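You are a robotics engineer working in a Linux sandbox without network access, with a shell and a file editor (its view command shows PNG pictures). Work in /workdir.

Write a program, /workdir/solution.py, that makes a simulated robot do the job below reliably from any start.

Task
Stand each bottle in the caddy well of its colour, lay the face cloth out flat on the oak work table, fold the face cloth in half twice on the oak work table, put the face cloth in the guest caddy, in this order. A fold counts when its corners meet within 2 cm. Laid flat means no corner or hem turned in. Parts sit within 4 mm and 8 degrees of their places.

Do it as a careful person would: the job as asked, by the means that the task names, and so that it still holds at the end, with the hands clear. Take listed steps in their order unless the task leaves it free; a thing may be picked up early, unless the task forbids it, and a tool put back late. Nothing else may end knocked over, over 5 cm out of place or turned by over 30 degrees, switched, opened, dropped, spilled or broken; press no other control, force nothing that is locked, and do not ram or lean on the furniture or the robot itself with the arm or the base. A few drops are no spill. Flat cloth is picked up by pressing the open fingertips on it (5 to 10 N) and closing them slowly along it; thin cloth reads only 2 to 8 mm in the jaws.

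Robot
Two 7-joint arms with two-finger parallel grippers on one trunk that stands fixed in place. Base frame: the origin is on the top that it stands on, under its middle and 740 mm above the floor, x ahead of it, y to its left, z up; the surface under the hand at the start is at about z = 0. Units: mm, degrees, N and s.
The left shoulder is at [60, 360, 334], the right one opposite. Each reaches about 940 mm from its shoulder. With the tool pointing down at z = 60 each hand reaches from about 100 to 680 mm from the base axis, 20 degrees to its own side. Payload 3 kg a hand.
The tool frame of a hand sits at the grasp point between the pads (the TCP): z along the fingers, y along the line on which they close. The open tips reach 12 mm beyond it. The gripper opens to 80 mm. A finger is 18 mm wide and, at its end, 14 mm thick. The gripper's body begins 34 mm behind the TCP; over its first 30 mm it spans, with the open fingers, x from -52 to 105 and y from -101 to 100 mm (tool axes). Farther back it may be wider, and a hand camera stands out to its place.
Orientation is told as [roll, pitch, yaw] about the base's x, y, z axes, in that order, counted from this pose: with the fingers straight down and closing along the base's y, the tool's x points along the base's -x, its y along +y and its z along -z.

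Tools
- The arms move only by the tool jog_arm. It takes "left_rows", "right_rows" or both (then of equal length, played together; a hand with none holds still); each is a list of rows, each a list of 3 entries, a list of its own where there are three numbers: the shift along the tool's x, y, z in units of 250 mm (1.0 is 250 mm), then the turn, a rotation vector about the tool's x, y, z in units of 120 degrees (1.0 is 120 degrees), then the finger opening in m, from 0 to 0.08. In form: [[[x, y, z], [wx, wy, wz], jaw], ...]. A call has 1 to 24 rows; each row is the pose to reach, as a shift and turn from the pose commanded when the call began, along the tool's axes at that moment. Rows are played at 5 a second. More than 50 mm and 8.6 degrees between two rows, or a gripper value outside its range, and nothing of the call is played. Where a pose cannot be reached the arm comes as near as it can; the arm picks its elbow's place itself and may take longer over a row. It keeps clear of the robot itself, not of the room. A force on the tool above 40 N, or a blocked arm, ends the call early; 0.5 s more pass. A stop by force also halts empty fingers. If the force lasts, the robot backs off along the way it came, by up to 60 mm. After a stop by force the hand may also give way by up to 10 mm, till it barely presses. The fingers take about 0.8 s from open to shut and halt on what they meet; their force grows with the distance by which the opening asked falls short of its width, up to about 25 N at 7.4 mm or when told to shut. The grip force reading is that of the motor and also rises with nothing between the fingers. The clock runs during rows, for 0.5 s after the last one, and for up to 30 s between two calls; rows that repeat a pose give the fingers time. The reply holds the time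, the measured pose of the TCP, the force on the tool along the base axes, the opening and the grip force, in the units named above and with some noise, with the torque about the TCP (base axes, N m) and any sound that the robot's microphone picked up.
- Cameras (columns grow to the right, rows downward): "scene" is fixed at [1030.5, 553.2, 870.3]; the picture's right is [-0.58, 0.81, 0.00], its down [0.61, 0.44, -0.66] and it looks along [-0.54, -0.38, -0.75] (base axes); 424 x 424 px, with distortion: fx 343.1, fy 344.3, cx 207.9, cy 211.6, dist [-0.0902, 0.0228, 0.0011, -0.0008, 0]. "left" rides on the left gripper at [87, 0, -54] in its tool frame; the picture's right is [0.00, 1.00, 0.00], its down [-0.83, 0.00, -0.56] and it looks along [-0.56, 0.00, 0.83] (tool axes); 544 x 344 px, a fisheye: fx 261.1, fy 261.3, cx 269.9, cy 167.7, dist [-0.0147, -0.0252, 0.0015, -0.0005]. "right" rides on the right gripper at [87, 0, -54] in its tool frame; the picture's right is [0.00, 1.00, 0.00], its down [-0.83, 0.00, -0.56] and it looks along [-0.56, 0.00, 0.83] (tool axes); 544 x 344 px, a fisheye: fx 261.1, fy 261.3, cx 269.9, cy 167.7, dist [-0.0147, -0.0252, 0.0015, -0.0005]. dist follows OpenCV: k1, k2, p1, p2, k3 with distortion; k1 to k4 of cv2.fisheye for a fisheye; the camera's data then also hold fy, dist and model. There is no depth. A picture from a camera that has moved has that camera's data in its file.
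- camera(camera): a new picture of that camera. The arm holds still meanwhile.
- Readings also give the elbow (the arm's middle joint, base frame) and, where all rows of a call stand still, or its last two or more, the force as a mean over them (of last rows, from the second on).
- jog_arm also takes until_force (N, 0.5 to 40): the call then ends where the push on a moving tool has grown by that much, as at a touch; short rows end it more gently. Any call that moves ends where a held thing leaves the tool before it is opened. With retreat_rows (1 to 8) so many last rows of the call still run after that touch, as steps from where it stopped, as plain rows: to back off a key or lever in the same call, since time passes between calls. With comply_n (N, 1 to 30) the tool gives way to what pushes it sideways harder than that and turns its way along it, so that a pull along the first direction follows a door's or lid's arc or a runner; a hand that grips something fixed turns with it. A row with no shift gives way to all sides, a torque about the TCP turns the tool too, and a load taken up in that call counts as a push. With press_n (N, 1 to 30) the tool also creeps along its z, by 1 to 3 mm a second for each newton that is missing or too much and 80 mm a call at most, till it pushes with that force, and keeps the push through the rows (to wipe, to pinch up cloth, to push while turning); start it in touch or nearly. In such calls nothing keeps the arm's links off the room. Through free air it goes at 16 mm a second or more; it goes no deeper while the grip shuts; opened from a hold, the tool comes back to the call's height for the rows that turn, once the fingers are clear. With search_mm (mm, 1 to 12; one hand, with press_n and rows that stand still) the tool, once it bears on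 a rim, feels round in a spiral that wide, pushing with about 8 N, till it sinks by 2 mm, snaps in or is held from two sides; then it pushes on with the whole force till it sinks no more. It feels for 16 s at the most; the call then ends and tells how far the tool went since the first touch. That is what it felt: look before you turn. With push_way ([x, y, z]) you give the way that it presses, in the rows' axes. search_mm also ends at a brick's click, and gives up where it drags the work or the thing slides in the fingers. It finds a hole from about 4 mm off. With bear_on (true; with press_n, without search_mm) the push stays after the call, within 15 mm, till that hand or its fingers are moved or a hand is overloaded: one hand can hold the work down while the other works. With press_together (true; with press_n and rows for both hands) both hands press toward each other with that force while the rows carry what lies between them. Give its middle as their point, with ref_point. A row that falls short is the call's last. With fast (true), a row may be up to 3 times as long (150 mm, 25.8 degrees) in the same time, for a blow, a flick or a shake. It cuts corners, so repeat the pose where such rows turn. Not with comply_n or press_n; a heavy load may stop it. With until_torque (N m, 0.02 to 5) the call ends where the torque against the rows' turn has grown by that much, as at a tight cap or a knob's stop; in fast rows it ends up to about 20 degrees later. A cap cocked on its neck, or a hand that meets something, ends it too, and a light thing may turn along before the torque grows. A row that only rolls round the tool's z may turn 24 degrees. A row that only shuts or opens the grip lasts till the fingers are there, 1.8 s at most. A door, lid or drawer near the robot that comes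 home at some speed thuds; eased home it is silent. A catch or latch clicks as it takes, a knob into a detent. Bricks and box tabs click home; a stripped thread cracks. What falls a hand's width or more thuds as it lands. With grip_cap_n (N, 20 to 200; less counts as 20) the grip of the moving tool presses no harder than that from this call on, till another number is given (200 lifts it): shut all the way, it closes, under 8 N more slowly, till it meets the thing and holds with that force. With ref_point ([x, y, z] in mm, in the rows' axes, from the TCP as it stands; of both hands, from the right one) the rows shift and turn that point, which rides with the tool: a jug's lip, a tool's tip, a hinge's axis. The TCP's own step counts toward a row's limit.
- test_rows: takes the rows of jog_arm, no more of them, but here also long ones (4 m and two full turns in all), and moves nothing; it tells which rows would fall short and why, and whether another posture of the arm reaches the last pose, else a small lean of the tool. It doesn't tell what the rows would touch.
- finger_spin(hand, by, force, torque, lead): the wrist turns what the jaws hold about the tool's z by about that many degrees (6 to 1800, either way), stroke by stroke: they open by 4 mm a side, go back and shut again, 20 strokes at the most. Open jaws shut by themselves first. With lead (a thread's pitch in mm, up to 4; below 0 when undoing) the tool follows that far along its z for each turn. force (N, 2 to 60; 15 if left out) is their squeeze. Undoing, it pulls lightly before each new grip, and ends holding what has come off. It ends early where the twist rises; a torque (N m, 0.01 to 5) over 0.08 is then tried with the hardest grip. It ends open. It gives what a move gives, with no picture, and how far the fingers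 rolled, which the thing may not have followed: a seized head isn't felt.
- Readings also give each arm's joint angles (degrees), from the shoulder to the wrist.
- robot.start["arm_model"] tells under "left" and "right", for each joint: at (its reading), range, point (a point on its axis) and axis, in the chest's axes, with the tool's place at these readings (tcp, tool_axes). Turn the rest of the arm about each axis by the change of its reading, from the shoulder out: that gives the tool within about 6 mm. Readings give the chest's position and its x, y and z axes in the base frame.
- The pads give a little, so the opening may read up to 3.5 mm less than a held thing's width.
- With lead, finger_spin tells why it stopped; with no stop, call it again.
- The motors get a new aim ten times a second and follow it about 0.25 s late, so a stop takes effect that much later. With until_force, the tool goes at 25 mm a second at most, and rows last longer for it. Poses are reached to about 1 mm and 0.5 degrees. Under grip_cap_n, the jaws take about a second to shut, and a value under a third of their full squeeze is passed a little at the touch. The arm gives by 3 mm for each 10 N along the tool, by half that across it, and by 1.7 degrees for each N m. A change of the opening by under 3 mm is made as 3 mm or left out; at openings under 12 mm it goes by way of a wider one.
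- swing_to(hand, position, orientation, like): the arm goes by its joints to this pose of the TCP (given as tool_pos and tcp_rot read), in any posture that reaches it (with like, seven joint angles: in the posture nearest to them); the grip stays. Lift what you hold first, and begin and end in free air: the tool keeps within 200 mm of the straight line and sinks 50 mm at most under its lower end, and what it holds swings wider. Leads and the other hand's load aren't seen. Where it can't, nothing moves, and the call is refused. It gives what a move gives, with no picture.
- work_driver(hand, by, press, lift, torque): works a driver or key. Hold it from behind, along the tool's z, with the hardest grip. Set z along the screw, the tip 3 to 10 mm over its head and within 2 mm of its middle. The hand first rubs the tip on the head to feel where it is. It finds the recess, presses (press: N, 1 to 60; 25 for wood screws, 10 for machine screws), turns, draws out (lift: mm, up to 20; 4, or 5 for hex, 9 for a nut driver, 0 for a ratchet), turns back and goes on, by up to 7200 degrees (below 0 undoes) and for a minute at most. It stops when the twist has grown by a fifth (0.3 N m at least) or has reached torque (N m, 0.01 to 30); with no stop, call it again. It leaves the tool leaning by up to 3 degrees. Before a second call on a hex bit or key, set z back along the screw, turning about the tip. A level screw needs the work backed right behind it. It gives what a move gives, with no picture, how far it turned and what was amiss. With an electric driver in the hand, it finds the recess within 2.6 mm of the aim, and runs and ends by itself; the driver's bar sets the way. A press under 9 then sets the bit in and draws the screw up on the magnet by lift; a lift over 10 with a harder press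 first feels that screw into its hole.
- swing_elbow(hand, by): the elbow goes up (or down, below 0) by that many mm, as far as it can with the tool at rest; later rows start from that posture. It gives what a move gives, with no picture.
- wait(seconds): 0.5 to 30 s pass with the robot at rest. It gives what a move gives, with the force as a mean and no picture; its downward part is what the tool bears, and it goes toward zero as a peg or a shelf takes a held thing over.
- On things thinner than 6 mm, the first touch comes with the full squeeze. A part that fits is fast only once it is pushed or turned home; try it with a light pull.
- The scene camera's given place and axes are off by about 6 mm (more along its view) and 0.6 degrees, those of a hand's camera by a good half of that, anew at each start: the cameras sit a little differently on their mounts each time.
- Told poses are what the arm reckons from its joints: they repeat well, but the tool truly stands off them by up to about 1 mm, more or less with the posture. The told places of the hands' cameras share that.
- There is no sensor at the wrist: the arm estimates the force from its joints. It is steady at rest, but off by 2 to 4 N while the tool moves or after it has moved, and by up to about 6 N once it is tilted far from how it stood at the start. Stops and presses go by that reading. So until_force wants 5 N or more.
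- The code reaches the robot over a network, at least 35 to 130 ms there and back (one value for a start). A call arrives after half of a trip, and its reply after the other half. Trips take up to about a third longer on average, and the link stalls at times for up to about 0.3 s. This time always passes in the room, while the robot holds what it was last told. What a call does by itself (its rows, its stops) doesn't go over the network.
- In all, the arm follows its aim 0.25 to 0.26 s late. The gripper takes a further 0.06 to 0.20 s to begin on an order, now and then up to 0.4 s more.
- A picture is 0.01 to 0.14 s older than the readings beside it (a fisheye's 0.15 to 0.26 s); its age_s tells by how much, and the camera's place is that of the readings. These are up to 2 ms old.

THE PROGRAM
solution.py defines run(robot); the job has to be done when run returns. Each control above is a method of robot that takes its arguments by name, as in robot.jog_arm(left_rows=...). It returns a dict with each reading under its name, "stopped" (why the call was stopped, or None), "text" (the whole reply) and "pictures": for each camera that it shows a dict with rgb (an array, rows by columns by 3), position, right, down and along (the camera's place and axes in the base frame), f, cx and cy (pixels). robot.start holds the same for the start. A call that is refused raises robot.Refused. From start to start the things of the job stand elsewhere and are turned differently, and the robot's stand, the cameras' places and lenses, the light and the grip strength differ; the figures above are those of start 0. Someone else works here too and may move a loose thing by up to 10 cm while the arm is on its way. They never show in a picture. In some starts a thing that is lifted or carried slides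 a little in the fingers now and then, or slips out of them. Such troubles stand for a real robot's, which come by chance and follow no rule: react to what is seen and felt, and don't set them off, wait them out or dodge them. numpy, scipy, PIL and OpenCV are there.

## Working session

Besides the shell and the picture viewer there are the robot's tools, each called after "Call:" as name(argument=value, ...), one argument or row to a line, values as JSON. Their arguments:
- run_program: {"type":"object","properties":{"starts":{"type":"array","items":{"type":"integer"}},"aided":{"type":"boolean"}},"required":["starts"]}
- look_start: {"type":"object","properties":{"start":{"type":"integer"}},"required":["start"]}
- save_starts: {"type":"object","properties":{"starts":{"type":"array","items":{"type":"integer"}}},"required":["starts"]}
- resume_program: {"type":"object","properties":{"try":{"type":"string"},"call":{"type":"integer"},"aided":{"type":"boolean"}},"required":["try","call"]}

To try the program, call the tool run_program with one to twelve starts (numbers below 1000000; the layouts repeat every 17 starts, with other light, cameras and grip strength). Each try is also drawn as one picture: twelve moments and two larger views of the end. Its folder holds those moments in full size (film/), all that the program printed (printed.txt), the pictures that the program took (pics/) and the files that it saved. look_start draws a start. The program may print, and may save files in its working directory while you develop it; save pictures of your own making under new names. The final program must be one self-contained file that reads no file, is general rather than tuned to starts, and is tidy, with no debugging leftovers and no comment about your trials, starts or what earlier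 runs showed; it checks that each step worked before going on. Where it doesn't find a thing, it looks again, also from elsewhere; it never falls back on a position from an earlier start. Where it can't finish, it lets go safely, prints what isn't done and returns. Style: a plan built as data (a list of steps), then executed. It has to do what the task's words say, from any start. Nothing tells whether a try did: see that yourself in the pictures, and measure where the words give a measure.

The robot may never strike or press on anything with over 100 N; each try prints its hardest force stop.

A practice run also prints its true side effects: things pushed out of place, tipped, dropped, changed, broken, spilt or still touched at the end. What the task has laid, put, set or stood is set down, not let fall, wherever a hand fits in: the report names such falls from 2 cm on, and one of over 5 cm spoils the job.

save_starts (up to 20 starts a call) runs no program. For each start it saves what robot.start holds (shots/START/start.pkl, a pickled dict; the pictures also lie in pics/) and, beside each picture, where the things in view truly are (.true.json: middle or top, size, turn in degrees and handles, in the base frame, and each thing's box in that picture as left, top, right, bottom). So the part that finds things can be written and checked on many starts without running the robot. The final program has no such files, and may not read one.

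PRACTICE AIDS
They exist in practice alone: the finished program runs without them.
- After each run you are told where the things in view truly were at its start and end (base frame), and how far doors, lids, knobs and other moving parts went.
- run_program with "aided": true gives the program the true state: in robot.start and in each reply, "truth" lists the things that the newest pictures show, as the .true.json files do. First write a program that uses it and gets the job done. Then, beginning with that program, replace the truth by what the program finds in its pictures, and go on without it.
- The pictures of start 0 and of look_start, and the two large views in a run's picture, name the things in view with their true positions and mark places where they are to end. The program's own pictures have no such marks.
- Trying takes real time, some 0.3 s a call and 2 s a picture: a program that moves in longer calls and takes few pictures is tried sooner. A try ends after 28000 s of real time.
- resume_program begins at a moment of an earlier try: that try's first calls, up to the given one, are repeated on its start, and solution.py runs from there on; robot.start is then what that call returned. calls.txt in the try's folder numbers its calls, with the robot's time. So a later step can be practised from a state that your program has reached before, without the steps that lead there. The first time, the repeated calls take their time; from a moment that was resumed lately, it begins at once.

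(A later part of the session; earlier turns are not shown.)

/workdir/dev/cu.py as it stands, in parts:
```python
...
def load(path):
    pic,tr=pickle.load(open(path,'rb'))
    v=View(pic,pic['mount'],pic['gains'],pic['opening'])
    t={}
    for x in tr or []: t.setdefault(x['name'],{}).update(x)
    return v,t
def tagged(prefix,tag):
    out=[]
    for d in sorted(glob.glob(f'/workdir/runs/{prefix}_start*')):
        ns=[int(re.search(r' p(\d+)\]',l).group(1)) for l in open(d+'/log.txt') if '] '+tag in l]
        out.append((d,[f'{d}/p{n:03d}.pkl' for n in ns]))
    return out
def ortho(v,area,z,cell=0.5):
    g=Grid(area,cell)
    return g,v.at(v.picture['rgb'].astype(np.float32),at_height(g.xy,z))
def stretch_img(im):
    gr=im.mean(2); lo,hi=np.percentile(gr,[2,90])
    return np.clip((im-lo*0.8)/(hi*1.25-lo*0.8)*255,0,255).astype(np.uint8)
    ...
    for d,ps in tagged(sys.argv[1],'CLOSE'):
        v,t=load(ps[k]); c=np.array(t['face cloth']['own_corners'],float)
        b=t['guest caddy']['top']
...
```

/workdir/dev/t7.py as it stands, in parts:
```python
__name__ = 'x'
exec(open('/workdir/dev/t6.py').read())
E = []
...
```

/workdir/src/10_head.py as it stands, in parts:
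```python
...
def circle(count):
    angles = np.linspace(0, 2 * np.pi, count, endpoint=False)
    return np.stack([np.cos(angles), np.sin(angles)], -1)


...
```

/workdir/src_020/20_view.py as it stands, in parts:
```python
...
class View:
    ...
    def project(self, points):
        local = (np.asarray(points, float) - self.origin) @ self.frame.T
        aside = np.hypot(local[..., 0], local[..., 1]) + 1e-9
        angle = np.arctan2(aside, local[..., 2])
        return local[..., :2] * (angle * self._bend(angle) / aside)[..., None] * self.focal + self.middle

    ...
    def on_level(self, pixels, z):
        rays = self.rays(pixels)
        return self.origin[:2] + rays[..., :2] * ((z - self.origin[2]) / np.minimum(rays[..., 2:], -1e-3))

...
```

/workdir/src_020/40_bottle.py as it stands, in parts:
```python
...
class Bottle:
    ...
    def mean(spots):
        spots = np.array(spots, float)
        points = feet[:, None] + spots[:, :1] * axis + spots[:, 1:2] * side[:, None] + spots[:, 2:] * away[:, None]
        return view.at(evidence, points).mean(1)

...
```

Call:
run_program(
  starts=[0,1,2,3,4,5,6,7,8,9,10,11],
  aided=true,
)

```text
start 0: the program ran to its end; ended at 187 s after 95 calls; force stops 0; side effects: none; picture: runs/032_start0/film.png
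truly, at the start (base frame, mm): after sun bottle middle [363.0, 375.0, 44.0], turned -102.0 degrees; bath foam bottle middle [443.0, 255.0, 44.0], turned -93.0 degrees; hand wash bottle middle [504.0, 411.0, 39.0], turned 60.0 degrees; bath salts bottle middle [363.0, 255.0, 37.0], turned -75.0 degrees; shampoo bottle middle [403.0, 315.0, 44.0], turned -66.0 degrees; face cloth middle [416.0, -17.0, 12.0], its own corners [[471.0, 97.0, 3.0], [387.0, 151.0, 3.0], [327.0, -131.0, 10.0], [445.0, -185.0, 3.0]], 43% lying open; oak work table top [353.0, 0.0, 0.0], turned -90.0 degrees; guest caddy top [340.0, -325.0, 5.0], turned -90.0 degrees; toiletries tray middle [403.0, 315.0, 6.0], turned -90.0 degrees; yellow t-shirt middle [641.0, -371.0, 32.0], its own corners (two of the hem, then the upper outer ends) [[562.0, -376.0, 1.0], [634.0, -367.0, 1.0], [690.0, -469.0, 1.0], [586.0, -294.0, 1.0]], the middle of its top edge [725.0, -393.0, 5.0], 20% lying open
truly, at the end (base frame, mm): after sun bottle middle [363.0, 375.0, 44.0], turned -102.0 degrees; bath foam bottle middle [443.0, 255.0, 44.0], turned -93.0 degrees; hand wash bottle middle [504.0, 411.0, 39.0], turned 60.0 degrees; bath salts bottle middle [363.0, 255.0, 37.0], turned -75.0 degrees; shampoo bottle middle [403.0, 315.0, 44.0], turned -66.0 degrees; face cloth middle [332.0, -315.0, 18.0], its own corners [[255.0, -254.0, 8.0], [252.0, -250.0, 13.0], [255.0, -251.0, 19.0], [256.0, -257.0, 27.0]], 26% lying open; oak work table top [353.0, 0.0, 0.0], turned -90.0 degrees; guest caddy top [340.0, -325.0, 5.0], turned -90.0 degrees; guest caddy middle [378.0, -325.0, 14.0], turned -90.0 degrees; yellow t-shirt middle [641.0, -371.0, 32.0], its own corners (two of the hem, then the upper outer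 ends) [[562.0, -376.0, 1.0], [634.0, -367.0, 1.0], [690.0, -469.0, 1.0], [586.0, -294.0, 1.0]], the middle of its top edge [725.0, -393.0, 5.0], 20% lying open; clock case tray middle [553.0, -90.0, -180.0], turned -90.0 degrees; clock dial tray middle [553.0, -390.0, -180.0], turned -90.0 degrees; toiletries tray middle [403.0, 315.0, 6.0], turned -90.0 degrees

start 1: the program ran to its end; ended at 227 s after 113 calls; force stops 0; side effects: none; picture: runs/032_start1/film.png
truly, at the start (base frame, mm): after sun bottle middle [333.0, 292.0, 44.0], turned -104.0 degrees; bath foam bottle middle [408.0, 169.0, 44.0], turned -95.0 degrees; hand wash bottle middle [413.0, 289.0, 44.0], turned -86.0 degrees; bath salts bottle middle [328.0, 172.0, 37.0], turned -77.0 degrees; shampoo bottle middle [371.0, 231.0, 44.0], turned -68.0 degrees; face cloth middle [306.0, -154.0, 14.0], its own corners [[365.0, -41.0, 3.0], [281.0, 13.0, 3.0], [215.0, -264.0, 11.0], [313.0, -313.0, 35.0]], 41% lying open; oak work table top [303.0, -100.0, 0.0], turned -90.0 degrees; guest caddy top [291.0, -425.0, 5.0], turned -90.0 degrees; toiletries tray middle [371.0, 231.0, 6.0], turned -92.0 degrees; guest caddy middle [328.0, -425.0, 14.0], turned -90.0 degrees; yellow t-shirt middle [591.0, -471.0, 32.0], its own corners (two of the hem, then the upper outer ends) [[512.0, -475.0, 1.0], [584.0, -467.0, 1.0], [640.0, -569.0, 1.0], [536.0, -394.0, 1.0]], the middle of its top edge [675.0, -493.0, 5.0], 20% lying open
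truly, at the end (base frame, mm): after sun bottle middle [333.0, 292.0, 44.0], turned -104.0 degrees; bath foam bottle middle [408.0, 169.0, 44.0], turned -95.0 degrees; hand wash bottle middle [413.0, 289.0, 44.0], turned -86.0 degrees; bath salts bottle middle [328.0, 172.0, 37.0], turned -77.0 degrees; shampoo bottle middle [371.0, 231.0, 44.0], turned -68.0 degrees; face cloth middle [292.0, -407.0, 19.0], its own corners [[217.0, -336.0, 8.0], [227.0, -340.0, 16.0], [238.0, -326.0, 19.0], [219.0, -332.0, 25.0]], 27% lying open; oak work table top [303.0, -100.0, 0.0], turned -90.0 degrees; guest caddy top [290.0, -425.0, 5.0], turned -90.0 degrees; guest caddy middle [328.0, -425.0, 14.0], turned -90.0 degrees; yellow t-shirt middle [591.0, -471.0, 32.0], its own corners (two of the hem, then the upper outer ends) [[512.0, -475.0, 1.0], [584.0, -467.0, 1.0], [640.0, -569.0, 1.0], [536.0, -394.0, 1.0]], the middle of its top edge [675.0, -493.0, 5.0], 20% lying open

start 2: the program ran to its end; ended at 217 s after 105 calls; force stops 0; side effects: none; picture: runs/032_start2/film.png
truly, at the start (base frame, mm): after sun bottle middle [377.0, 324.0, 44.0], turned -103.0 degrees; bath foam bottle middle [455.0, 202.0, 44.0], turned -94.0 degrees; hand wash bottle middle [481.0, 394.0, 39.0], turned -160.0 degrees; bath salts bottle middle [375.0, 204.0, 37.0], turned -76.0 degrees; shampoo bottle middle [416.0, 263.0, 44.0], turned -67.0 degrees; face cloth middle [364.0, -104.0, 14.0], its own corners [[428.0, 6.0, 3.0], [347.0, 65.0, 3.0], [267.0, -209.0, 11.0], [363.0, -264.0, 36.0]], 42% lying open; oak work table top [353.0, -50.0, 0.0], turned -90.0 degrees; guest caddy top [340.0, -375.0, 5.0], turned -90.0 degrees; toiletries tray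 middle [416.0, 263.0, 6.0], turned -91.0 degrees; guest caddy middle [378.0, -375.0, 14.0], turned -90.0 degrees; yellow t-shirt middle [641.0, -421.0, 32.0], its own corners (two of the hem, then the upper outer ends) [[562.0, -426.0, 1.0], [634.0, -417.0, 1.0], [690.0, -519.0, 1.0], [586.0, -344.0, 1.0]], the middle of its top edge [725.0, -443.0, 5.0], 20% lying open
truly, at the end (base frame, mm): after sun bottle middle [377.0, 324.0, 44.0], turned -103.0 degrees; bath foam bottle middle [455.0, 202.0, 44.0], turned -94.0 degrees; hand wash bottle middle [481.0, 394.0, 39.0], turned -160.0 degrees; bath salts bottle middle [375.0, 204.0, 37.0], turned -76.0 degrees; shampoo bottle middle [416.0, 263.0, 44.0], turned -67.0 degrees; face cloth middle [336.0, -372.0, 19.0], its own corners [[263.0, -306.0, 8.0], [263.0, -300.0, 14.0], [264.0, -304.0, 20.0], [265.0, -306.0, 27.0]], 26% lying open; oak work table top [353.0, -50.0, 0.0], turned -90.0 degrees; guest caddy top [340.0, -375.0, 5.0], turned -90.0 degrees; guest caddy middle [378.0, -375.0, 14.0], turned -90.0 degrees; yellow t-shirt middle [641.0, -421.0, 32.0], its own corners (two of the hem, then the upper outer ends) [[562.0, -426.0, 1.0], [634.0, -417.0, 1.0], [690.0, -519.0, 1.0], [586.0, -344.0, 1.0]], the middle of its top edge [725.0, -443.0, 5.0], 20% lying open; clock case tray middle [553.0, -140.0, -180.0], turned -90.0 degrees; clock dial tray middle [553.0, -440.0, -180.0], turned -90.0 degrees

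start 3: the program ran to its end; ended at 227 s after 113 calls; force stops 0; side effects: none; picture: runs/032_start3/film.png
truly, at the start (base frame, mm): after sun bottle middle [311.0, 320.0, 44.0], turned -100.0 degrees; bath foam bottle middle [396.0, 203.0, 44.0], turned -91.0 degrees; hand wash bottle middle [405.0, 411.0, 39.0], turned -153.0 degrees; bath salts bottle middle [316.0, 200.0, 37.0], turned -73.0 degrees; shampoo bottle middle [354.0, 262.0, 44.0], turned -64.0 degrees; face cloth middle [315.0, -39.0, 12.0], its own corners [[377.0, 72.0, 3.0], [297.0, 131.0, 3.0], [218.0, -146.0, 10.0], [332.0, -209.0, 3.0]], 42% lying open; oak work table top [303.0, -50.0, 0.0], turned -90.0 degrees; guest caddy top [290.0, -375.0, 5.0], turned -90.0 degrees; toiletries tray middle [354.0, 262.0, 6.0], turned -88.0 degrees
truly, at the end (base frame, mm): bath foam bottle middle [395.0, 202.0, 44.0], turned -100.0 degrees; hand wash bottle middle [405.0, 411.0, 39.0], turned -153.0 degrees; bath salts bottle middle [316.0, 200.0, 37.0], turned -73.0 degrees; shampoo bottle middle [354.0, 262.0, 44.0], turned -64.0 degrees; face cloth middle [288.0, -359.0, 18.0], its own corners [[220.0, -295.0, 8.0], [225.0, -286.0, 11.0], [228.0, -276.0, 13.0], [217.0, -284.0, 25.0]], 26% lying open; oak work table top [303.0, -50.0, 0.0], turned -90.0 degrees; guest caddy top [290.0, -375.0, 5.0], turned -90.0 degrees; guest caddy middle [328.0, -375.0, 14.0], turned -90.0 degrees; yellow t-shirt middle [591.0, -421.0, 32.0], its own corners (two of the hem, then the upper outer ends) [[512.0, -426.0, 1.0], [584.0, -417.0, 1.0], [640.0, -519.0, 1.0], [536.0, -344.0, 1.0]], the middle of its top edge [675.0, -443.0, 5.0], 20% lying open

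start 4: the program ran to its end; ended at 207 s after 97 calls; force stops 0; side effects: none; picture: runs/032_start4/film.png
truly, at the start (base frame, mm): after sun bottle middle [363.0, 275.0, 44.0], turned -102.0 degrees; bath foam bottle middle [443.0, 155.0, 44.0], turned -93.0 degrees; hand wash bottle middle [462.0, 367.0, 39.0], turned -19.0 degrees; bath salts bottle middle [363.0, 155.0, 37.0], turned -75.0 degrees; shampoo bottle middle [403.0, 215.0, 44.0], turned -66.0 degrees; face cloth middle [411.0, -97.0, 12.0], its own corners [[455.0, 22.0, 3.0], [367.0, 68.0, 3.0], [332.0, -218.0, 10.0], [455.0, -262.0, 3.0]], 43% lying open; oak work table top [353.0, -100.0, 0.0], turned -90.0 degrees; guest caddy top [341.0, -425.0, 5.0], turned -90.0 degrees; toiletries tray middle [403.0, 215.0, 6.0], turned -90.0 degrees; yellow t-shirt middle [641.0, -471.0, 32.0], its own corners (two of the hem, then the upper outer ends) [[562.0, -475.0, 1.0], [634.0, -467.0, 1.0], [690.0, -569.0, 1.0], [586.0, -394.0, 1.0]], the middle of its top edge [725.0, -493.0, 5.0], 20% lying open; guest caddy middle [378.0, -425.0, 14.0], turned -90.0 degrees
truly, at the end (base frame, mm): after sun bottle middle [363.0, 275.0, 44.0], turned -102.0 degrees; bath foam bottle middle [443.0, 155.0, 44.0], turned -91.0 degrees; hand wash bottle middle [462.0, 367.0, 39.0], turned -19.0 degrees; bath salts bottle middle [363.0, 155.0, 37.0], turned -75.0 degrees; shampoo bottle middle [403.0, 215.0, 44.0], turned -66.0 degrees; face cloth middle [335.0, -415.0, 18.0], its own corners [[270.0, -347.0, 8.0], [275.0, -338.0, 13.0], [265.0, -339.0, 18.0], [267.0, -342.0, 27.0]], 26% lying open; oak work table top [353.0, -100.0, 0.0], turned -90.0 degrees; guest caddy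 top [340.0, -425.0, 5.0], turned -90.0 degrees; guest caddy middle [378.0, -425.0, 14.0], turned -90.0 degrees; yellow t-shirt middle [641.0, -471.0, 32.0], its own corners (two of the hem, then the upper outer ends) [[562.0, -475.0, 1.0], [634.0, -467.0, 1.0], [690.0, -569.0, 1.0], [586.0, -394.0, 1.0]], the middle of its top edge [725.0, -493.0, 5.0], 20% lying open; clock case tray middle [553.0, -190.0, -180.0], turned -90.0 degrees; clock dial tray middle [553.0, -490.0, -180.0], turned -90.0 degrees

start 5: the program ran to its end; ended at 237 s after 113 calls; force stops 0; side effects: none; picture: runs/032_start5/film.png
truly, at the start (base frame, mm): after sun bottle middle [370.0, 324.0, 44.0], turned -102.0 degrees; bath foam bottle middle [451.0, 205.0, 44.0], turned -93.0 degrees; hand wash bottle middle [440.0, 419.0, 39.0], turned 127.0 degrees; bath salts bottle middle [371.0, 204.0, 37.0], turned -75.0 degrees; shampoo bottle middle [411.0, 265.0, 44.0], turned -66.0 degrees; face cloth middle [344.0, -18.0, 12.0], its own corners [[411.0, 89.0, 3.0], [333.0, 152.0, 3.0], [242.0, -121.0, 10.0], [354.0, -189.0, 3.0]], 43% lying open; oak work table top [353.0, -50.0, 0.0], turned -90.0 degrees; guest caddy top [341.0, -375.0, 5.0], turned -90.0 degrees; toiletries tray middle [411.0, 265.0, 6.0], turned -90.0 degrees
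truly, at the end (base frame, mm): after sun bottle middle [370.0, 324.0, 44.0], turned -102.0 degrees; bath foam bottle middle [451.0, 205.0, 44.0], turned -92.0 degrees; hand wash bottle middle [440.0, 419.0, 39.0], turned 127.0 degrees; bath salts bottle middle [371.0, 204.0, 37.0], turned -75.0 degrees; shampoo bottle middle [411.0, 265.0, 44.0], turned -66.0 degrees; face cloth middle [339.0, -352.0, 17.0], its own corners [[271.0, -285.0, 8.0], [283.0, -271.0, 12.0], [287.0, -267.0, 15.0], [269.0, -272.0, 28.0]], 27% lying open; oak work table top [353.0, -50.0, 0.0], turned -90.0 degrees; guest caddy top [340.0, -375.0, 5.0], turned -90.0 degrees; guest caddy middle [378.0, -375.0, 14.0], turned -90.0 degrees; yellow t-shirt middle [641.0, -421.0, 32.0], its own corners (two of the hem, then the upper outer ends) [[562.0, -425.0, 1.0], [634.0, -417.0, 1.0], [690.0, -519.0, 1.0], [586.0, -344.0, 1.0]], the middle of its top edge [725.0, -443.0, 5.0], 20% lying open

start 6: the program ran to its end; ended at 231 s after 113 calls; force stops 0; side effects: none; picture: runs/032_start6/film.png
truly, at the start (base frame, mm): after sun bottle middle [363.0, 325.0, 44.0], turned -102.0 degrees; bath foam bottle middle [443.0, 205.0, 44.0], turned -93.0 degrees; hand wash bottle middle [492.0, 422.0, 39.0], turned -167.0 degrees; bath salts bottle middle [363.0, 205.0, 37.0], turned -75.0 degrees; shampoo bottle middle [403.0, 265.0, 44.0], turned -66.0 degrees; face cloth middle [376.0, -90.0, 12.0], its own corners [[428.0, 26.0, 3.0], [343.0, 78.0, 3.0], [289.0, -205.0, 10.0], [402.0, -256.0, 6.0]], 42% lying open; oak work table top [353.0, -50.0, 0.0], turned -90.0 degrees; guest caddy top [340.0, -375.0, 5.0], turned -90.0 degrees; toiletries tray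 middle [403.0, 265.0, 6.0], turned -90.0 degrees; yellow t-shirt middle [641.0, -421.0, 32.0], its own corners (two of the hem, then the upper outer ends) [[562.0, -425.0, 1.0], [634.0, -417.0, 1.0], [690.0, -519.0, 1.0], [586.0, -344.0, 1.0]], the middle of its top edge [725.0, -443.0, 5.0], 20% lying open; guest caddy middle [378.0, -375.0, 14.0], turned -90.0 degrees
truly, at the end (base frame, mm): after sun bottle middle [363.0, 325.0, 44.0], turned -102.0 degrees; bath foam bottle middle [443.0, 205.0, 44.0], turned -93.0 degrees; hand wash bottle middle [492.0, 422.0, 39.0], turned -167.0 degrees; bath salts bottle middle [363.0, 205.0, 37.0], turned -75.0 degrees; shampoo bottle middle [403.0, 265.0, 44.0], turned -66.0 degrees; face cloth middle [342.0, -364.0, 19.0], its own corners [[272.0, -299.0, 8.0], [275.0, -298.0, 13.0], [275.0, -285.0, 14.0], [264.0, -291.0, 24.0]], 27% lying open; oak work table top [353.0, -50.0, 0.0], turned -90.0 degrees; guest caddy top [341.0, -375.0, 5.0], turned -90.0 degrees; guest caddy middle [378.0, -375.0, 14.0], turned -90.0 degrees; yellow t-shirt middle [641.0, -421.0, 32.0], its own corners (two of the hem, then the upper outer ends) [[562.0, -425.0, 1.0], [634.0, -417.0, 1.0], [690.0, -519.0, 1.0], [586.0, -344.0, 1.0]], the middle of its top edge [725.0, -443.0, 5.0], 20% lying open

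start 7: the program ran to its end; ended at 226 s after 113 calls; force stops 0; side effects: none; picture: runs/032_start7/film.png
truly, at the start (base frame, mm): after sun bottle middle [313.0, 275.0, 44.0], turned -102.0 degrees; bath foam bottle middle [393.0, 155.0, 44.0], turned -93.0 degrees; hand wash bottle middle [385.0, 368.0, 39.0], turned 127.0 degrees; bath salts bottle middle [313.0, 155.0, 37.0], turned -75.0 degrees; shampoo bottle middle [353.0, 215.0, 44.0], turned -66.0 degrees; face cloth middle [338.0, -141.0, 12.0], its own corners [[389.0, -24.0, 3.0], [303.0, 26.0, 3.0], [252.0, -257.0, 10.0], [365.0, -306.0, 6.0]], 42% lying open; oak work table top [303.0, -100.0, 0.0], turned -90.0 degrees; guest caddy top [290.0, -425.0, 5.0], turned -90.0 degrees; toiletries tray middle [353.0, 215.0, 6.0], turned -90.0 degrees
truly, at the end (base frame, mm): after sun bottle middle [313.0, 275.0, 44.0], turned -102.0 degrees; bath foam bottle middle [393.0, 155.0, 44.0], turned -93.0 degrees; hand wash bottle middle [385.0, 368.0, 39.0], turned 127.0 degrees; bath salts bottle middle [313.0, 155.0, 37.0], turned -75.0 degrees; shampoo bottle middle [353.0, 215.0, 44.0], turned -66.0 degrees; face cloth middle [289.0, -411.0, 19.0], its own corners [[212.0, -350.0, 8.0], [222.0, -345.0, 14.0], [229.0, -331.0, 13.0], [212.0, -339.0, 24.0]], 28% lying open; oak work table top [303.0, -100.0, 0.0], turned -90.0 degrees; guest caddy top [290.0, -425.0, 5.0], turned -90.0 degrees; guest caddy middle [328.0, -425.0, 14.0], turned -90.0 degrees; yellow t-shirt middle [591.0, -471.0, 32.0], its own corners (two of the hem, then the upper outer ends) [[512.0, -475.0, 1.0], [584.0, -467.0, 1.0], [640.0, -569.0, 1.0], [536.0, -394.0, 1.0]], the middle of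 its top edge [675.0, -493.0, 5.0], 20% lying open; clock case tray middle [503.0, -190.0, -180.0], turned -90.0 degrees; clock dial tray middle [503.0, -490.0, -180.0], turned -90.0 degrees

start 8: the program ran to its end; ended at 236 s after 115 calls; force stops 0; side effects: none; picture: runs/032_start8/film.png
truly, at the start (base frame, mm): after sun bottle middle [381.0, 283.0, 44.0], turned -106.0 degrees; bath foam bottle middle [452.0, 158.0, 44.0], turned -97.0 degrees; hand wash bottle middle [438.0, 283.0, 44.0], turned 102.0 degrees; bath salts bottle middle [373.0, 164.0, 37.0], turned -79.0 degrees; shampoo bottle middle [417.0, 221.0, 44.0], turned -70.0 degrees; face cloth middle [378.0, -87.0, 12.0], its own corners [[429.0, 29.0, 3.0], [344.0, 80.0, 4.0], [292.0, -203.0, 10.0], [412.0, -254.0, 3.0]], 43% lying open; oak work table top [353.0, -100.0, 0.0], turned -90.0 degrees; guest caddy top [340.0, -425.0, 5.0], turned -90.0 degrees; toiletries tray middle [417.0, 221.0, 6.0], turned -94.0 degrees
truly, at the end (base frame, mm): after sun bottle middle [381.0, 283.0, 44.0], turned -106.0 degrees; bath foam bottle middle [452.0, 158.0, 44.0], turned -97.0 degrees; hand wash bottle middle [438.0, 283.0, 44.0], turned 102.0 degrees; bath salts bottle middle [373.0, 164.0, 37.0], turned -79.0 degrees; shampoo bottle middle [417.0, 221.0, 44.0], turned -70.0 degrees; face cloth middle [336.0, -416.0, 18.0], its own corners [[262.0, -355.0, 8.0], [267.0, -352.0, 13.0], [263.0, -343.0, 17.0], [263.0, -350.0, 27.0]], 26% lying open; oak work table top [353.0, -100.0, 0.0], turned -90.0 degrees; guest caddy top [340.0, -425.0, 5.0], turned -90.0 degrees; guest caddy middle [378.0, -425.0, 14.0], turned -90.0 degrees; yellow t-shirt middle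 [641.0, -471.0, 32.0], its own corners (two of the hem, then the upper outer ends) [[562.0, -476.0, 1.0], [634.0, -467.0, 1.0], [690.0, -569.0, 1.0], [586.0, -394.0, 1.0]], the middle of its top edge [725.0, -493.0, 5.0], 20% lying open

start 9: the program ran to its end; ended at 230 s after 113 calls; force stops 0; side effects: none; picture: runs/032_start9/film.png
truly, at the start (base frame, mm): after sun bottle middle [313.0, 275.0, 44.0], turned -102.0 degrees; bath foam bottle middle [393.0, 155.0, 44.0], turned -93.0 degrees; hand wash bottle middle [454.0, 292.0, 39.0], turned 46.0 degrees; bath salts bottle middle [313.0, 155.0, 37.0], turned -75.0 degrees; shampoo bottle middle [353.0, 215.0, 44.0], turned -66.0 degrees; face cloth middle [322.0, -113.0, 12.0], its own corners [[381.0, -1.0, 3.0], [299.0, 56.0, 4.0], [228.0, -224.0, 10.0], [345.0, -283.0, 3.0]], 43% lying open; oak work table top [303.0, -100.0, 0.0], turned -90.0 degrees; guest caddy top [291.0, -425.0, 5.0], turned -90.0 degrees; toiletries tray middle [353.0, 215.0, 6.0], turned -90.0 degrees; yellow t-shirt middle [591.0, -471.0, 32.0], its own corners (two of the hem, then the upper outer ends) [[512.0, -475.0, 1.0], [584.0, -467.0, 1.0], [640.0, -569.0, 1.0], [536.0, -394.0, 1.0]], the middle of its top edge [675.0, -493.0, 5.0], 20% lying open; guest caddy middle [328.0, -425.0, 14.0], turned -90.0 degrees
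truly, at the end (base frame, mm): bath foam bottle middle [393.0, 155.0, 44.0], turned -93.0 degrees; hand wash bottle middle [454.0, 292.0, 39.0], turned 46.0 degrees; bath salts bottle middle [313.0, 155.0, 37.0], turned -75.0 degrees; shampoo bottle middle [353.0, 215.0, 44.0], turned -66.0 degrees; face cloth middle [291.0, -400.0, 18.0], its own corners [[226.0, -330.0, 8.0], [232.0, -319.0, 12.0], [235.0, -312.0, 15.0], [224.0, -322.0, 26.0]], 27% lying open; oak work table top [303.0, -100.0, 0.0], turned -90.0 degrees; guest caddy top [290.0, -421.0, 5.0], turned -90.0 degrees; guest caddy middle [328.0, -421.0, 14.0], turned -90.0 degrees; yellow t-shirt middle [591.0, -471.0, 32.0], its own corners (two of the hem, then the upper outer ends) [[512.0, -475.0, 1.0], [584.0, -467.0, 1.0], [640.0, -569.0, 1.0], [536.0, -394.0, 1.0]], the middle of its top edge [675.0, -493.0, 5.0], 20% lying open

start 10: the program ran to its end; ended at 231 s after 113 calls; force stops 0; side effects: none; picture: runs/032_start10/film.png
truly, at the start (base frame, mm): after sun bottle middle [320.0, 273.0, 44.0], turned -98.0 degrees; bath foam bottle middle [408.0, 158.0, 44.0], turned -89.0 degrees; hand wash bottle middle [403.0, 367.0, 39.0], turned -107.0 degrees; bath salts bottle middle [328.0, 153.0, 37.0], turned -71.0 degrees; shampoo bottle middle [364.0, 215.0, 44.0], turned -62.0 degrees; face cloth middle [323.0, -108.0, 12.0], its own corners [[375.0, 8.0, 3.0], [290.0, 60.0, 3.0], [236.0, -223.0, 10.0], [356.0, -275.0, 3.0]], 43% lying open; oak work table top [303.0, -100.0, 0.0], turned -90.0 degrees; guest caddy top [290.0, -425.0, 5.0], turned -90.0 degrees; toiletries tray middle [364.0, 215.0, 6.0], turned -86.0 degrees
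truly, at the end (base frame, mm): after sun bottle middle [320.0, 273.0, 44.0], turned -98.0 degrees; bath foam bottle middle [408.0, 158.0, 44.0], turned -90.0 degrees; hand wash bottle middle [403.0, 367.0, 39.0], turned -107.0 degrees; bath salts bottle middle [328.0, 153.0, 37.0], turned -71.0 degrees; shampoo bottle middle [364.0, 215.0, 44.0], turned -62.0 degrees; face cloth middle [281.0, -421.0, 19.0], its own corners [[205.0, -359.0, 8.0], [208.0, -359.0, 14.0], [200.0, -358.0, 20.0], [207.0, -358.0, 29.0]], 25% lying open; oak work table top [303.0, -100.0, 0.0], turned -90.0 degrees; guest caddy top [290.0, -425.0, 5.0], turned -90.0 degrees; guest caddy middle [328.0, -425.0, 14.0], turned -90.0 degrees; yellow t-shirt middle [591.0, -471.0, 32.0], its own corners (two of the hem, then the upper outer ends) [[512.0, -476.0, 1.0], [584.0, -467.0, 1.0], [640.0, -569.0, 1.0], [536.0, -394.0, 1.0]], the middle of its top edge [675.0, -493.0, 5.0], 20% lying open

start 11: the program ran to its end; ended at 233 s after 113 calls; force stops 0; side effects: none; picture: runs/032_start11/film.png
truly, at the start (base frame, mm): after sun bottle middle [313.0, 375.0, 44.0], turned -102.0 degrees; bath foam bottle middle [393.0, 255.0, 44.0], turned -93.0 degrees; hand wash bottle middle [382.0, 469.0, 39.0], turned 18.0 degrees; bath salts bottle middle [313.0, 255.0, 37.0], turned -75.0 degrees; shampoo bottle middle [353.0, 315.0, 44.0], turned -66.0 degrees; face cloth middle [311.0, -40.0, 12.0], its own corners [[367.0, 74.0, 3.0], [284.0, 128.0, 3.0], [222.0, -153.0, 10.0], [330.0, -206.0, 8.0]], 42% lying open; oak work table top [303.0, 0.0, 0.0], turned -90.0 degrees; guest caddy top [290.0, -325.0, 5.0], turned -90.0 degrees; toiletries tray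 middle [353.0, 315.0, 6.0], turned -90.0 degrees
truly, at the end (base frame, mm): bath foam bottle middle [393.0, 255.0, 44.0], turned -93.0 degrees; hand wash bottle middle [382.0, 469.0, 39.0], turned 18.0 degrees; bath salts bottle middle [313.0, 255.0, 37.0], turned -75.0 degrees; shampoo bottle middle [353.0, 315.0, 44.0], turned -66.0 degrees; face cloth middle [289.0, -311.0, 18.0], its own corners [[214.0, -252.0, 8.0], [218.0, -248.0, 13.0], [225.0, -231.0, 10.0], [210.0, -239.0, 23.0]], 27% lying open; oak work table top [303.0, 0.0, 0.0], turned -90.0 degrees; guest caddy top [290.0, -325.0, 5.0], turned -90.0 degrees; guest caddy middle [328.0, -325.0, 14.0], turned -90.0 degrees; yellow t-shirt middle [591.0, -371.0, 32.0], its own corners (two of the hem, then the upper outer ends) [[512.0, -376.0, 1.0], [584.0, -367.0, 1.0], [640.0, -469.0, 1.0], [536.0, -294.0, 1.0]], the middle of its top edge [675.0, -393.0, 5.0], 20% lying open; toiletries tray middle [353.0, 315.0, 6.0], turned -90.0 degrees
```

```bash
cd /workdir; cat > dev/tk.py <<'E'
import sys,glob,re,numpy as np
nums=lambda s:[float(x) for x in re.findall(r'-?\d+\.?\d*',s)]
for d in sorted(glob.glob(f'/workdir/runs/{sys.argv[1]}*'),key=lambda d:int(d.split('start')[-1])):
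    seen=False
    for l in open(d+'/log.txt'):
        m=re.search(r'\] (FOLD2|T_\d) (.*)',l)
        if not m or (m.group(1)=='FOLD2' and seen): continue
        seen=True; n=nums(m.group(2)); g=np.array(n[:9]).reshape(3,3)
        print(f"{d.split('start')[-1]:>4}" if m.group(1)=='FOLD2' else '    ', f'{m.group(1):5}', ' '.join(f'{x:3.0f},{y:3.0f}' for x,y,_ in g), f'={n[9]:2.0f}', *n[10:])
E
python3 dev/tk.py 032; python3 dev/cu.py 032 0
```

```text
   0 FOLD2   1,  3   7,  3  12,  1 =12
     T_0     0,  3   6, -3   8,-10 =15
     T_1    -3,  4   0,  3   1, -4 = 9 -7.5 12.0 5.6
     T_2    -3,  4   0,  3   1, -3 = 8 -0.0 4.5 4.3
   1 FOLD2   8,  6  20, 11  10,  6 =23
     T_0    13, -8  22, -4   3,-19 =24
     T_1    11, -5  21,  5   3, -3 =22 0.0 21.0 9.4
     T_2    11, -4  22,  9   3,  1 =24 0.0 4.5 8.3
     T_3    10, -4  21, 10   2,  4 =23 0.0 4.5 8.1
   2 FOLD2   2,  5   8,  5  13,  3 =13
     T_0     1,  5   2, -2   7, -4 =11
     T_1     0,  6   1,  0   2, -3 = 9 -6.0 6.0 3.9
     T_2     0,  6   1,  2   2,  0 = 6 0.0 6.0 5.4
   3 FOLD2   3,  6  11, 13  12,  7 =17
     T_0     8,  5  13,  9   6, -6 =17
     T_1     6,  7  10, 14   1,  2 =17 -4.5 15.0 6.9
     T_2     6,  8   9, 17  -2,  7 =19 0.0 10.5 7.2
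     T_3     5,  9   8, 19  -3, 11 =21 0.0 7.5 6.0
   4 FOLD2   4,  6   4,  8  18,  9 =20
     T_0    11,  8   9, 11  22,  9 =24
     T_1     5,  9  -5,  8  -3,  5 =10 -28.5 -0.0 5.5
   5 FOLD2   4,  4  13,  9  12,  3 =16
     T_0    18,  8  25, 10  16, -2 =27
     T_1    13, 10  16, 12  -2, -2 =23 -19.5 10.5 8.8
     T_2    12, 12  15, 17  -3,  6 =23 0.0 13.5 7.8
     T_3    12, 14  16, 18  -2, 13 =24 0.0 9.0 9.2
   6 FOLD2   5,  4   9, 11   7,  3 =14
     T_0     4, -1   2,  5  -9, -9 =18
     T_1     3,  0   3, 10  -9,  0 =16 0.0 13.5 5.1
     T_2     3,  1   3, 14  -9,  6 =14 0.0 7.5 4.7
     T_3     3,  1   3, 14  -8,  8 =14 0.0 4.5 4.3
   7 FOLD2   5,  0  18, 11   9,  5 =21
     T_0    12,  5  21, 13   6, -1 =25
     T_1    11,  5  19, 16   3,  7 =25 -4.5 13.5 5.6
     T_2    11,  5  19, 18   2, 10 =26 0.0 6.0 6.3
     T_3    10,  5  17, 19   0, 11 =25 0.0 4.5 5.8
   8 FOLD2   5,  2   8, 13  17,  9 =19
     T_0    10,  3   7, 11  12,  2 =13
     T_1     5,  2   2, 10  -1,  0 =10 -13.5 6.0 1.7
     T_2     5,  3   1, 12   1,  5 =12 0.0 7.5 2.9
   9 FOLD2   5,  5   9, 12  11,  8 =15
     T_0    12,  6  18, 10  12,  1 =21
     T_1    10,  5  16, 10   3,  0 =19 -13.5 6.0 7.6
     T_2     7,  7  11, 13  -1,  2 =17 0.0 7.5 5.8
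     T_3     6, 11   9, 18  -2,  8 =20 0.0 9.0 6.3
  10 FOLD2   2,  5   6,  9  21, 10 =23
     T_0     5,  1   4,  2  18,  2 =18
     T_1     4,  0  -2,  3   6,  3 = 8 -22.5 -0.0 5.0
     T_2     3,  0  -4,  2   4,  2 = 8 -7.5 -0.0 7.9
     T_3     3,  0  -5,  1   2,  1 = 8 -7.5 -0.0 4.5
  11 FOLD2   2,  5  13, 12  13,  5 =18
     T_0     6,  3  16, 13   9, -1 =21
     T_1     5,  3  14, 16  -1,  4 =21 -9.0 13.5 7.0
     T_2     5,  4  12, 19  -3,  9 =22 0.0 10.5 5.8
     T_3     4,  4  11, 21  -4, 13 =24 0.0 7.5 3.3
```

View /tmp/a.png

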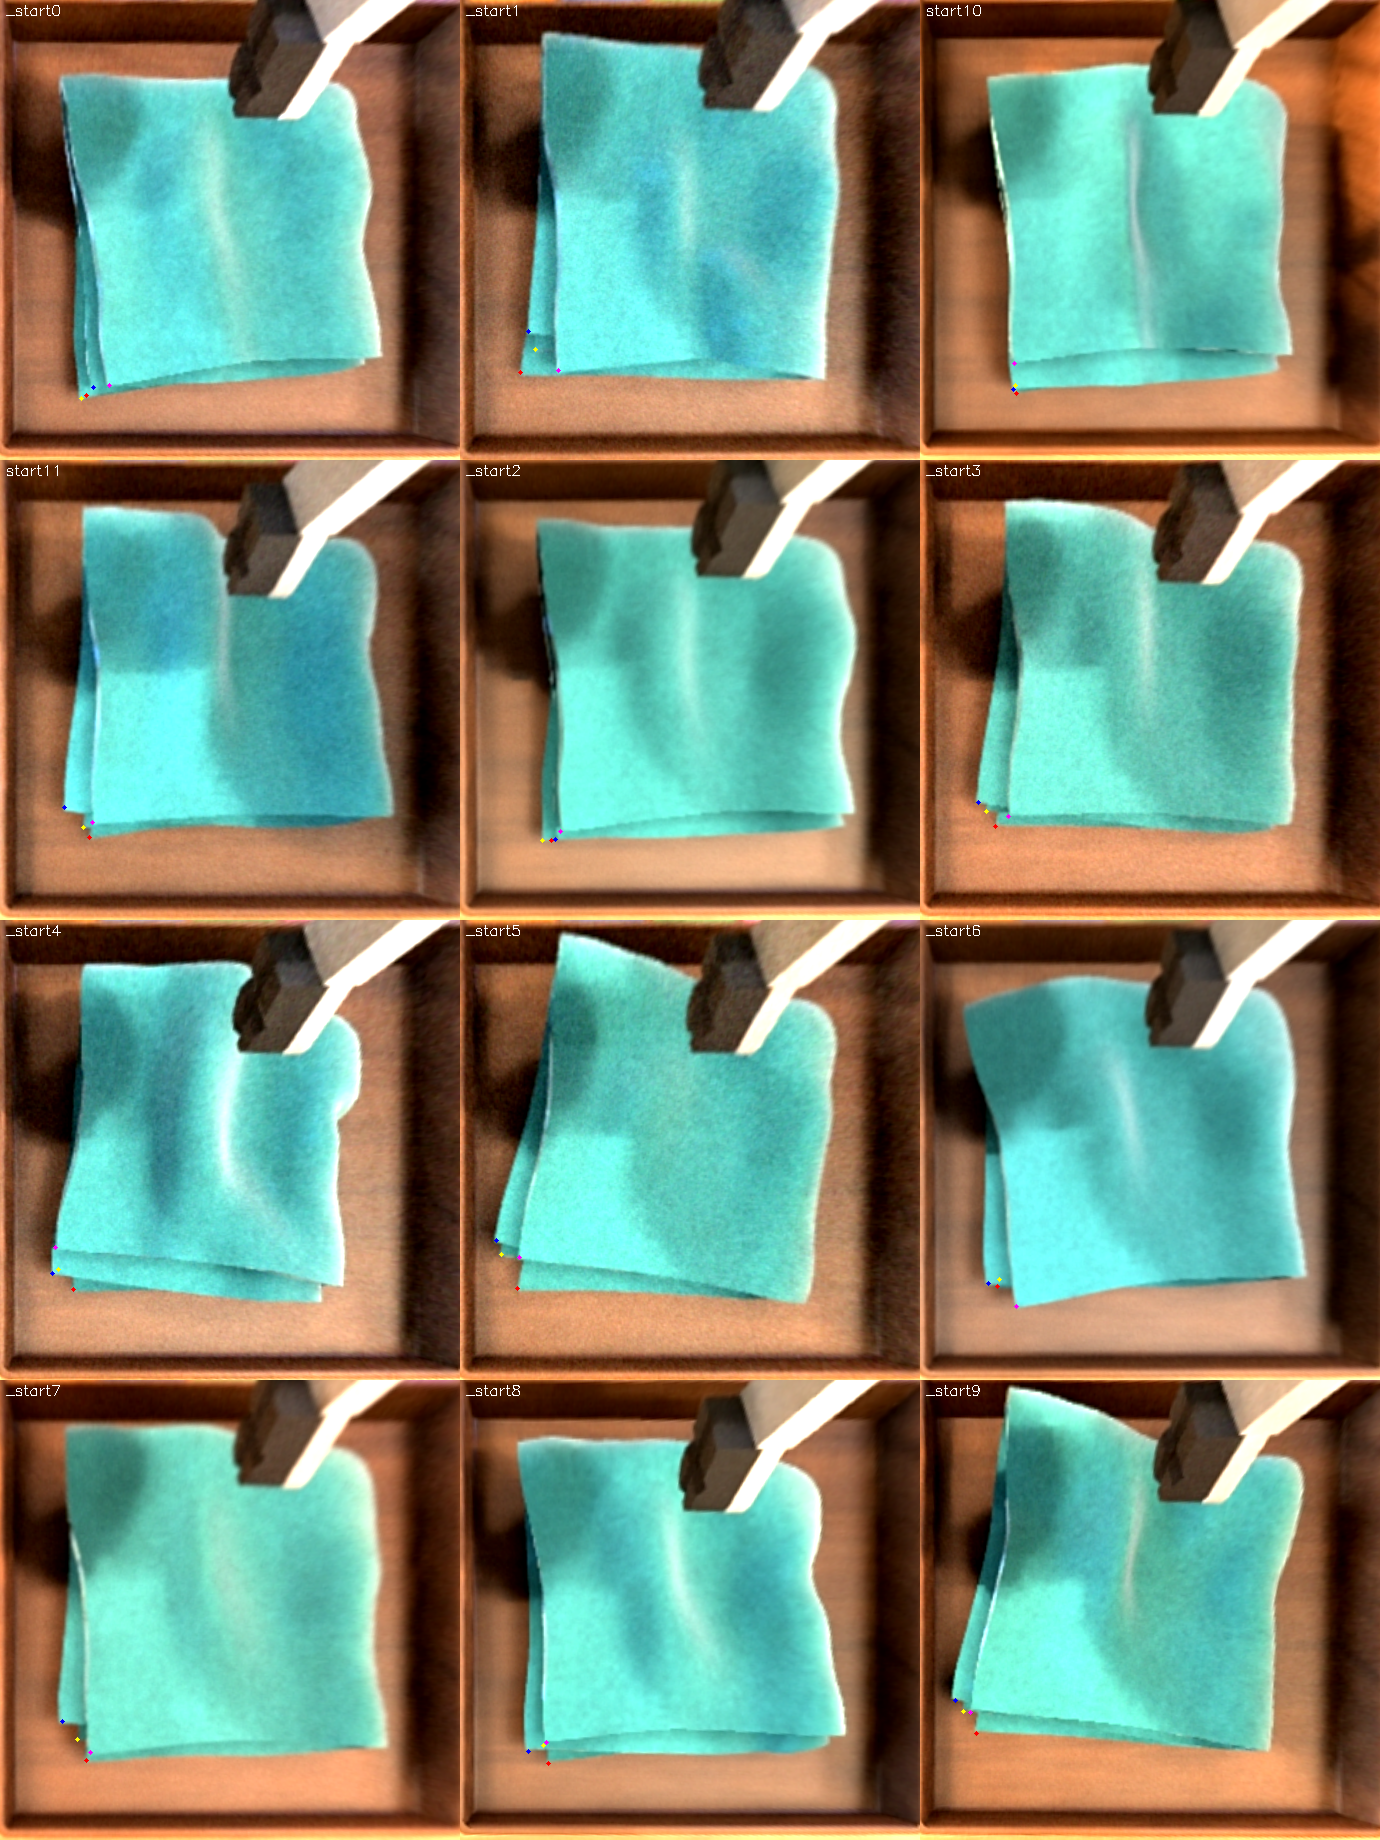

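```bash
cd /workdir; cat > dev/tl.py <<'E'
import sys,glob,re,numpy as np
nums=lambda s:[float(x) for x in re.findall(r'-?\d+\.?\d*',s)]
print('       per stage: c1-c0 | c2-c3 | half-half')
for pre in sys.argv[1:]:
  for d in sorted(glob.glob(f'/workdir/runs/{pre}*'),key=lambda d:int(d.split('start')[-1])):
    st={}; w=[]; var=''
    for l in open(d+'/log.txt'):
        m=re.search(r'\] (FOLD1|FOLD2|NIP|LAID|BACK|STOWED|nip|VAR) (.*)',l)
        if not m: continue
        if m.group(1)=='nip': w.append(nums(m.group(2))[1::2]); continue
        if m.group(1)=='VAR': var=m.group(2)[:40]; continue
        st.setdefault(m.group(1),nums(m.group(2)))
    s=f"{d.split('start')[-1]:>4}"
    f=lambda v:f'{v[0]:3.0f},{v[1]:3.0f}'
    if 'FOLD1' in st: s+=f" F1 {f(st['FOLD1'][:2])} {f(st['FOLD1'][3:5])}"
    for k in ('FOLD2','LAID','STOWED'):
        if k in st:
            g=np.array(st[k][:9]).reshape(3,3); s+=f" |{k[0]} {f(g[0])} {f(g[1]-g[2])} {f((g[1]+g[2]-g[0])/2)} ={st[k][9]:2.0f}"
    print(s,' '.join('/'.join(f'{x:.0f}' for x in a) for a in w[1:]))
E
python3 dev/tl.py 032 030 029 028
```

```text
       per stage: c1-c0 | c2-c3 | half-half
   0 F1   1,  3  -1, 12 |F   1,  3  -5,  2   9,  0 =12 |L   3, -1  -3,  8   8,-14 =21 |S   0,  3  -2,  7   7, -8 =15 7/8 9 16
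   1 F1   9,  5   4, 19 |F   8,  6  10,  5  11,  6 =23 |L  17,-13  17, 14   9,-12 =29 |S  13, -8  19, 15   6, -8 =24 6/7 8 12
   2 F1   3,  5  -3, 12 |F   2,  5  -5,  2  10,  2 =13 |L   2, -1  -4,  2   6,-10 =15 |S   1,  5  -5,  2   4, -6 =11 3/3 8 13
   3 F1   3,  6   0, 12 |F   3,  6  -1,  6  10,  7 =17 |L  10, -4   6, 16   8, -6 =19 |S   8,  5   7, 15   6, -1 =17 7/4 8 10
   4 F1   4,  6  -9, 15 |F   4,  6 -14, -1   9,  6 =20 |L  12, -4 -14,  4  11, -5 =26 |S  11,  8 -13,  2  10,  6 =24 3/3 7 11
   5 F1   4,  4   3, 10 |F   4,  4   1,  6  10,  4 =16 |L  18, -7   8, 12  12,-10 =26 |S  18,  8   9, 12  12,  0 =27 5/6 9 11
   6 F1   4,  4   3, 13 |F   5,  4   2,  8   6,  5 =14 |L   8, -9   9, 16  -2,-10 =22 |S   4, -1  11, 14  -6, -2 =18 8/6 7 10
   7 F1   4,  0   8, 15 |F   5,  0   9,  6  11,  8 =21 |L  14, -5  13, 15  10, -3 =24 |S  12,  5  15, 14   8,  4 =25 3/3 7 10
   8 F1   5,  2  -7,  8 |F   5,  2  -9,  4  10, 10 =19 |L  13, -5  -5, 12   8, -2 =20 |S  10,  3  -5,  9   4,  5 =13 8/4 8 13
   9 F1   5,  5   1, 12 |F   5,  5  -2,  4   8,  8 =15 |L  12, -3   3, 13  12, -4 =20 |S  12,  6   6,  9   9,  2 =21 7/6 8 11
  10 F1   2,  5 -11, 14 |F   2,  5 -15, -1  12,  7 =23 |L   9, -4 -13,  1  11, -6 =23 |S   5,  1 -14,  0   8,  2 =18 6/6 8 11
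  11 F1   1,  5   1, 10 |F   2,  5   0,  7  12,  6 =18 |L  10, -4   6, 15  11, -4 =19 |S   6,  3   7, 14  10,  4 =21 8/6 8 10
  24 F1   1,  8  -2, 14 |F   1,  8 -16, -5  -2,  4 =17 |L   4, 10 -20,  6   8, -3 =21 |S   5, 15 -19,  1   7,  3 =21 6/6 8 9
  25 F1   4,  6   1, 13 |F   2,  6  -2,  3   0,  4 = 8 |L  10, -4   6, 13  -5,-18 =27 |S  11,  1   6, 12  -4,-14 =25 6/7 8 9
  26 F1   1,  5  -1, 11 |F   2,  4  -1,  8   2,  7 =13 |L   5,  0   5, 17   2, -6 =18 |S   3,  8   5, 16   0,  0 =17 6/6 8 8
  27 F1   2,  3  -2, 12 |F   2,  4  -2,  8   1,  9 =15 |L   4,  2  -3, 19   6, -2 =19 |S   2,  5  -1, 17   4,  1 =17 8/6 7 7
  28 F1   5,  6  -7, 16 |F   5,  6  -9,  0   3,  4 =12 |L   7,  8  -8,  8  -2,-16 =24 |S   7, 14  -7,  7  -5, -8 =20 3/3 8 8
  29 F1   4,  4   0, 12 |F   4,  4  -1,  8  -0,  6 =12 |L   7,  4   3, 18   3, -8 =19 |S   6,  7   4, 16   2, -4 =16 8/6 8 9
  12 F1   3,  8  -9, 12 |F   4,  8 -11,  2   2, 10 =16 |L   8,  3 -12, 11  11, -5 =23 |S   8, 11 -11, 11  10,  0 =20 3/7 7 8
  13 F1  -2,  1   1,  8 |F  -1,  1  -1,  7  -1,  3 = 7 |L   2, -1   1, 12  -2,-18 =24 |S   1, 10   3, 10  -4, -4 =15 3/3 9 8
  14 F1  -2,  3   2,  9 |F  -3,  3   1,  9  -1,  1 = 9 |L   2, -1   4, 17   3, -9 =18 |S   1,  6   6, 16   2, -2 =17 3/6 7 8
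  15 F1   2,  4  -2, 11 |F   1,  4  -1,  8   2, 11 =17 |L   2,  3   1, 23   8, -3 =23 |S  -1,  7   0, 21   4,  1 =21 5/6 7 6
  16 F1   0,  1   3, 11 |F   1,  1   6, 11   2,  8 =15 |L   4, -4  11, 19   4, -8 =22 |S   2,  2  12, 18   2, -2 =22 3/9 8 9
  17 F1   4,  4   4,  9 |F   3,  6   1,  8   0,  9 =16 |L   5, -6   7, 20   0, -2 =21 |S   1,  2   7, 18  -2,  6 =19 3/6 8 8
  18 F1  -3,  4  -4, 10 |F  -2,  4  -8,  4   4,  4 = 9 |L   2,  0  -9,  7  -0,-18 =22 |S   1,  9  -9,  6  -1,-12 =19 8/5 8 8
  19 F1   1,  3 -10,  9 |F   2,  4  -7, 10  -0,  9 =16 |L   7,  3  -3, 32   3,-10 =32 |S   4, 11  -1, 29  -2, -3 =29 3/3 6 8
  20 F1   1,  2   1, 11 |F   1,  3   2, 10   0,  4 =10 |L   4, -4   6, 18   5, -8 =19 |S   4,  9   7, 16   4,  0 =17 5/7 9 9
  21 F1   1,  7  -9, 10 |F   1,  7 -12,  5   2,  6 =13 |L   7,  4 -12, 14  12, -7 =24 |S   7, 11 -11, 14  10, -0 =19 3/3 8 8
  22 F1   1,  4  -5, 10 |F   1,  5  -8,  4   4, 10 =14 |L   4,  1  -9, 14  10, -6 =20 |S   1,  6  -8, 13   8, -2 =16 3/3 8 9
  23 F1   1,  6   0, 12 |F   2,  6  -1,  7  -2,  8 =14 |L   1,  1   1, 23   3, -6 =23 |S  -4,  5   1, 22   0, -2 =22 8/4 7 8
   0 F1   3,  6   0, 10 |F   2,  6  -2,  6   0,  8 =14 |S  30, 15  16, 11   0, 12 =34 8/4 7 11
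   1 F1  -1,  3  -1,  9 |F  -1,  4  -1,  9   3,  4 =11 |S  29, 18  23, 22  23,  8 =56 8/6 9 9
   2 F1   0,  4  -3, 10 |F   0,  4  -4,  2   5,  5 = 9 |S  49, 20   6, 11  -0,  0 =53 3/3 7 9
   3 F1   4,  4   0, 10 |F   4,  4  -2,  4   3,  4 = 9 |S  32, 14   7,  8  14, -6 =35 8/6 9 9
   4 F1  -2,  4  -6, 11 |F  -1,  4 -13,  2   5,  5 =13 |S   6,-13 -13,  3   0,-15 =25 3/6 9 11
   5 F1  -3,  0   1,  8 |F  -3,  0   1, 11   3,  8 =14 |S  18,  2  12, 18  15,  4 =33 9/6 7 9
   6 F1   1,  2   2, 11 |F   1,  3   3, 12   4,  2 =12 |S  15, -1  17, 20   6, -6 =26 8/6 7 10
   7 F1   0,  4   2, 12 |F   1,  5  -1,  4   1,  4 = 8 |S  27, 11  22, 21  20,  0 =47 8/6 9 9
   8 F1   0,  1   8,  8 |F   1,  1   1,  5   3, -1 = 5 |S   0,  0   3, 15  -2,-12 =20 3/3 8 15
   9 F1   3,  7  -1, 13 |F   3,  7  -3,  3   2,  4 = 9 |S  33, 23  24, 20  24, 16 =65 8/6 9 8
  10 F1  -2,  5   6,  8 |F  -2,  5  -2,  3   2,  5 = 9 |S  23,  9  -2,  5   0, -2 =25 4/3 7 11
  11 F1   1,  4   0, 11 |F   1,  4   0,  7   4,  6 =12 |S  31,  9  27, 24  19, -0 =51 8/6 7 8
```

```bash
cd /workdir; cat > dev/cv1.py <<'E'
import sys; sys.path.insert(0,'/workdir/dev')
from cu import *
tiles=[]
for d,ps in tagged(sys.argv[1],'FOLD1'):
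    if sys.argv[2:] and d.split('start')[-1] not in sys.argv[2:]: continue
    n=int(ps[0][-7:-4])
    col=[]
    v,t=load(ps[0]); c=np.array(t['face cloth']['own_corners'],float); m=c.mean(0)
    for path,z,area in ((f'{d}/p{n-2:03d}.pkl',4,(m[0]+230,m[0]+330,m[1]-175,m[1]+175)),(ps[0],10,(m[0]-30,m[0]+175,m[1]-175,m[1]+175))):
        v,t=load(path); c=np.array(t['face cloth']['own_corners'],float)
        g,im=ortho(v,area,z,0.8)
        im=np.ascontiguousarray(stretch_img(im))
        for p,cl in zip(c,((255,0,0),(255,255,0),(0,0,255),(255,0,255))):
            q=v.on_level(v.project(p),z); u=((q-g.corner)/g.cell)[::-1]
            cv2.circle(im,tuple(int(x) for x in u),2,cl,-1)
        im=np.ascontiguousarray(im[::-1,::-1]); cv2.putText(im,d[-7:],(5,15),0,0.5,(255,255,255)); col.append(im[:, :437])
    tiles.append(np.vstack(col)[:380])
while len(tiles)%3: tiles.append(tiles[0]*0)
cv2.imwrite('/tmp/a.png',np.vstack([np.hstack(tiles[i:i+3]) for i in range(0,len(tiles),3)])[:,:,::-1])
E
python3 dev/cv1.py 032 1 4 7 8 10 11
```

```text
(no output)
```

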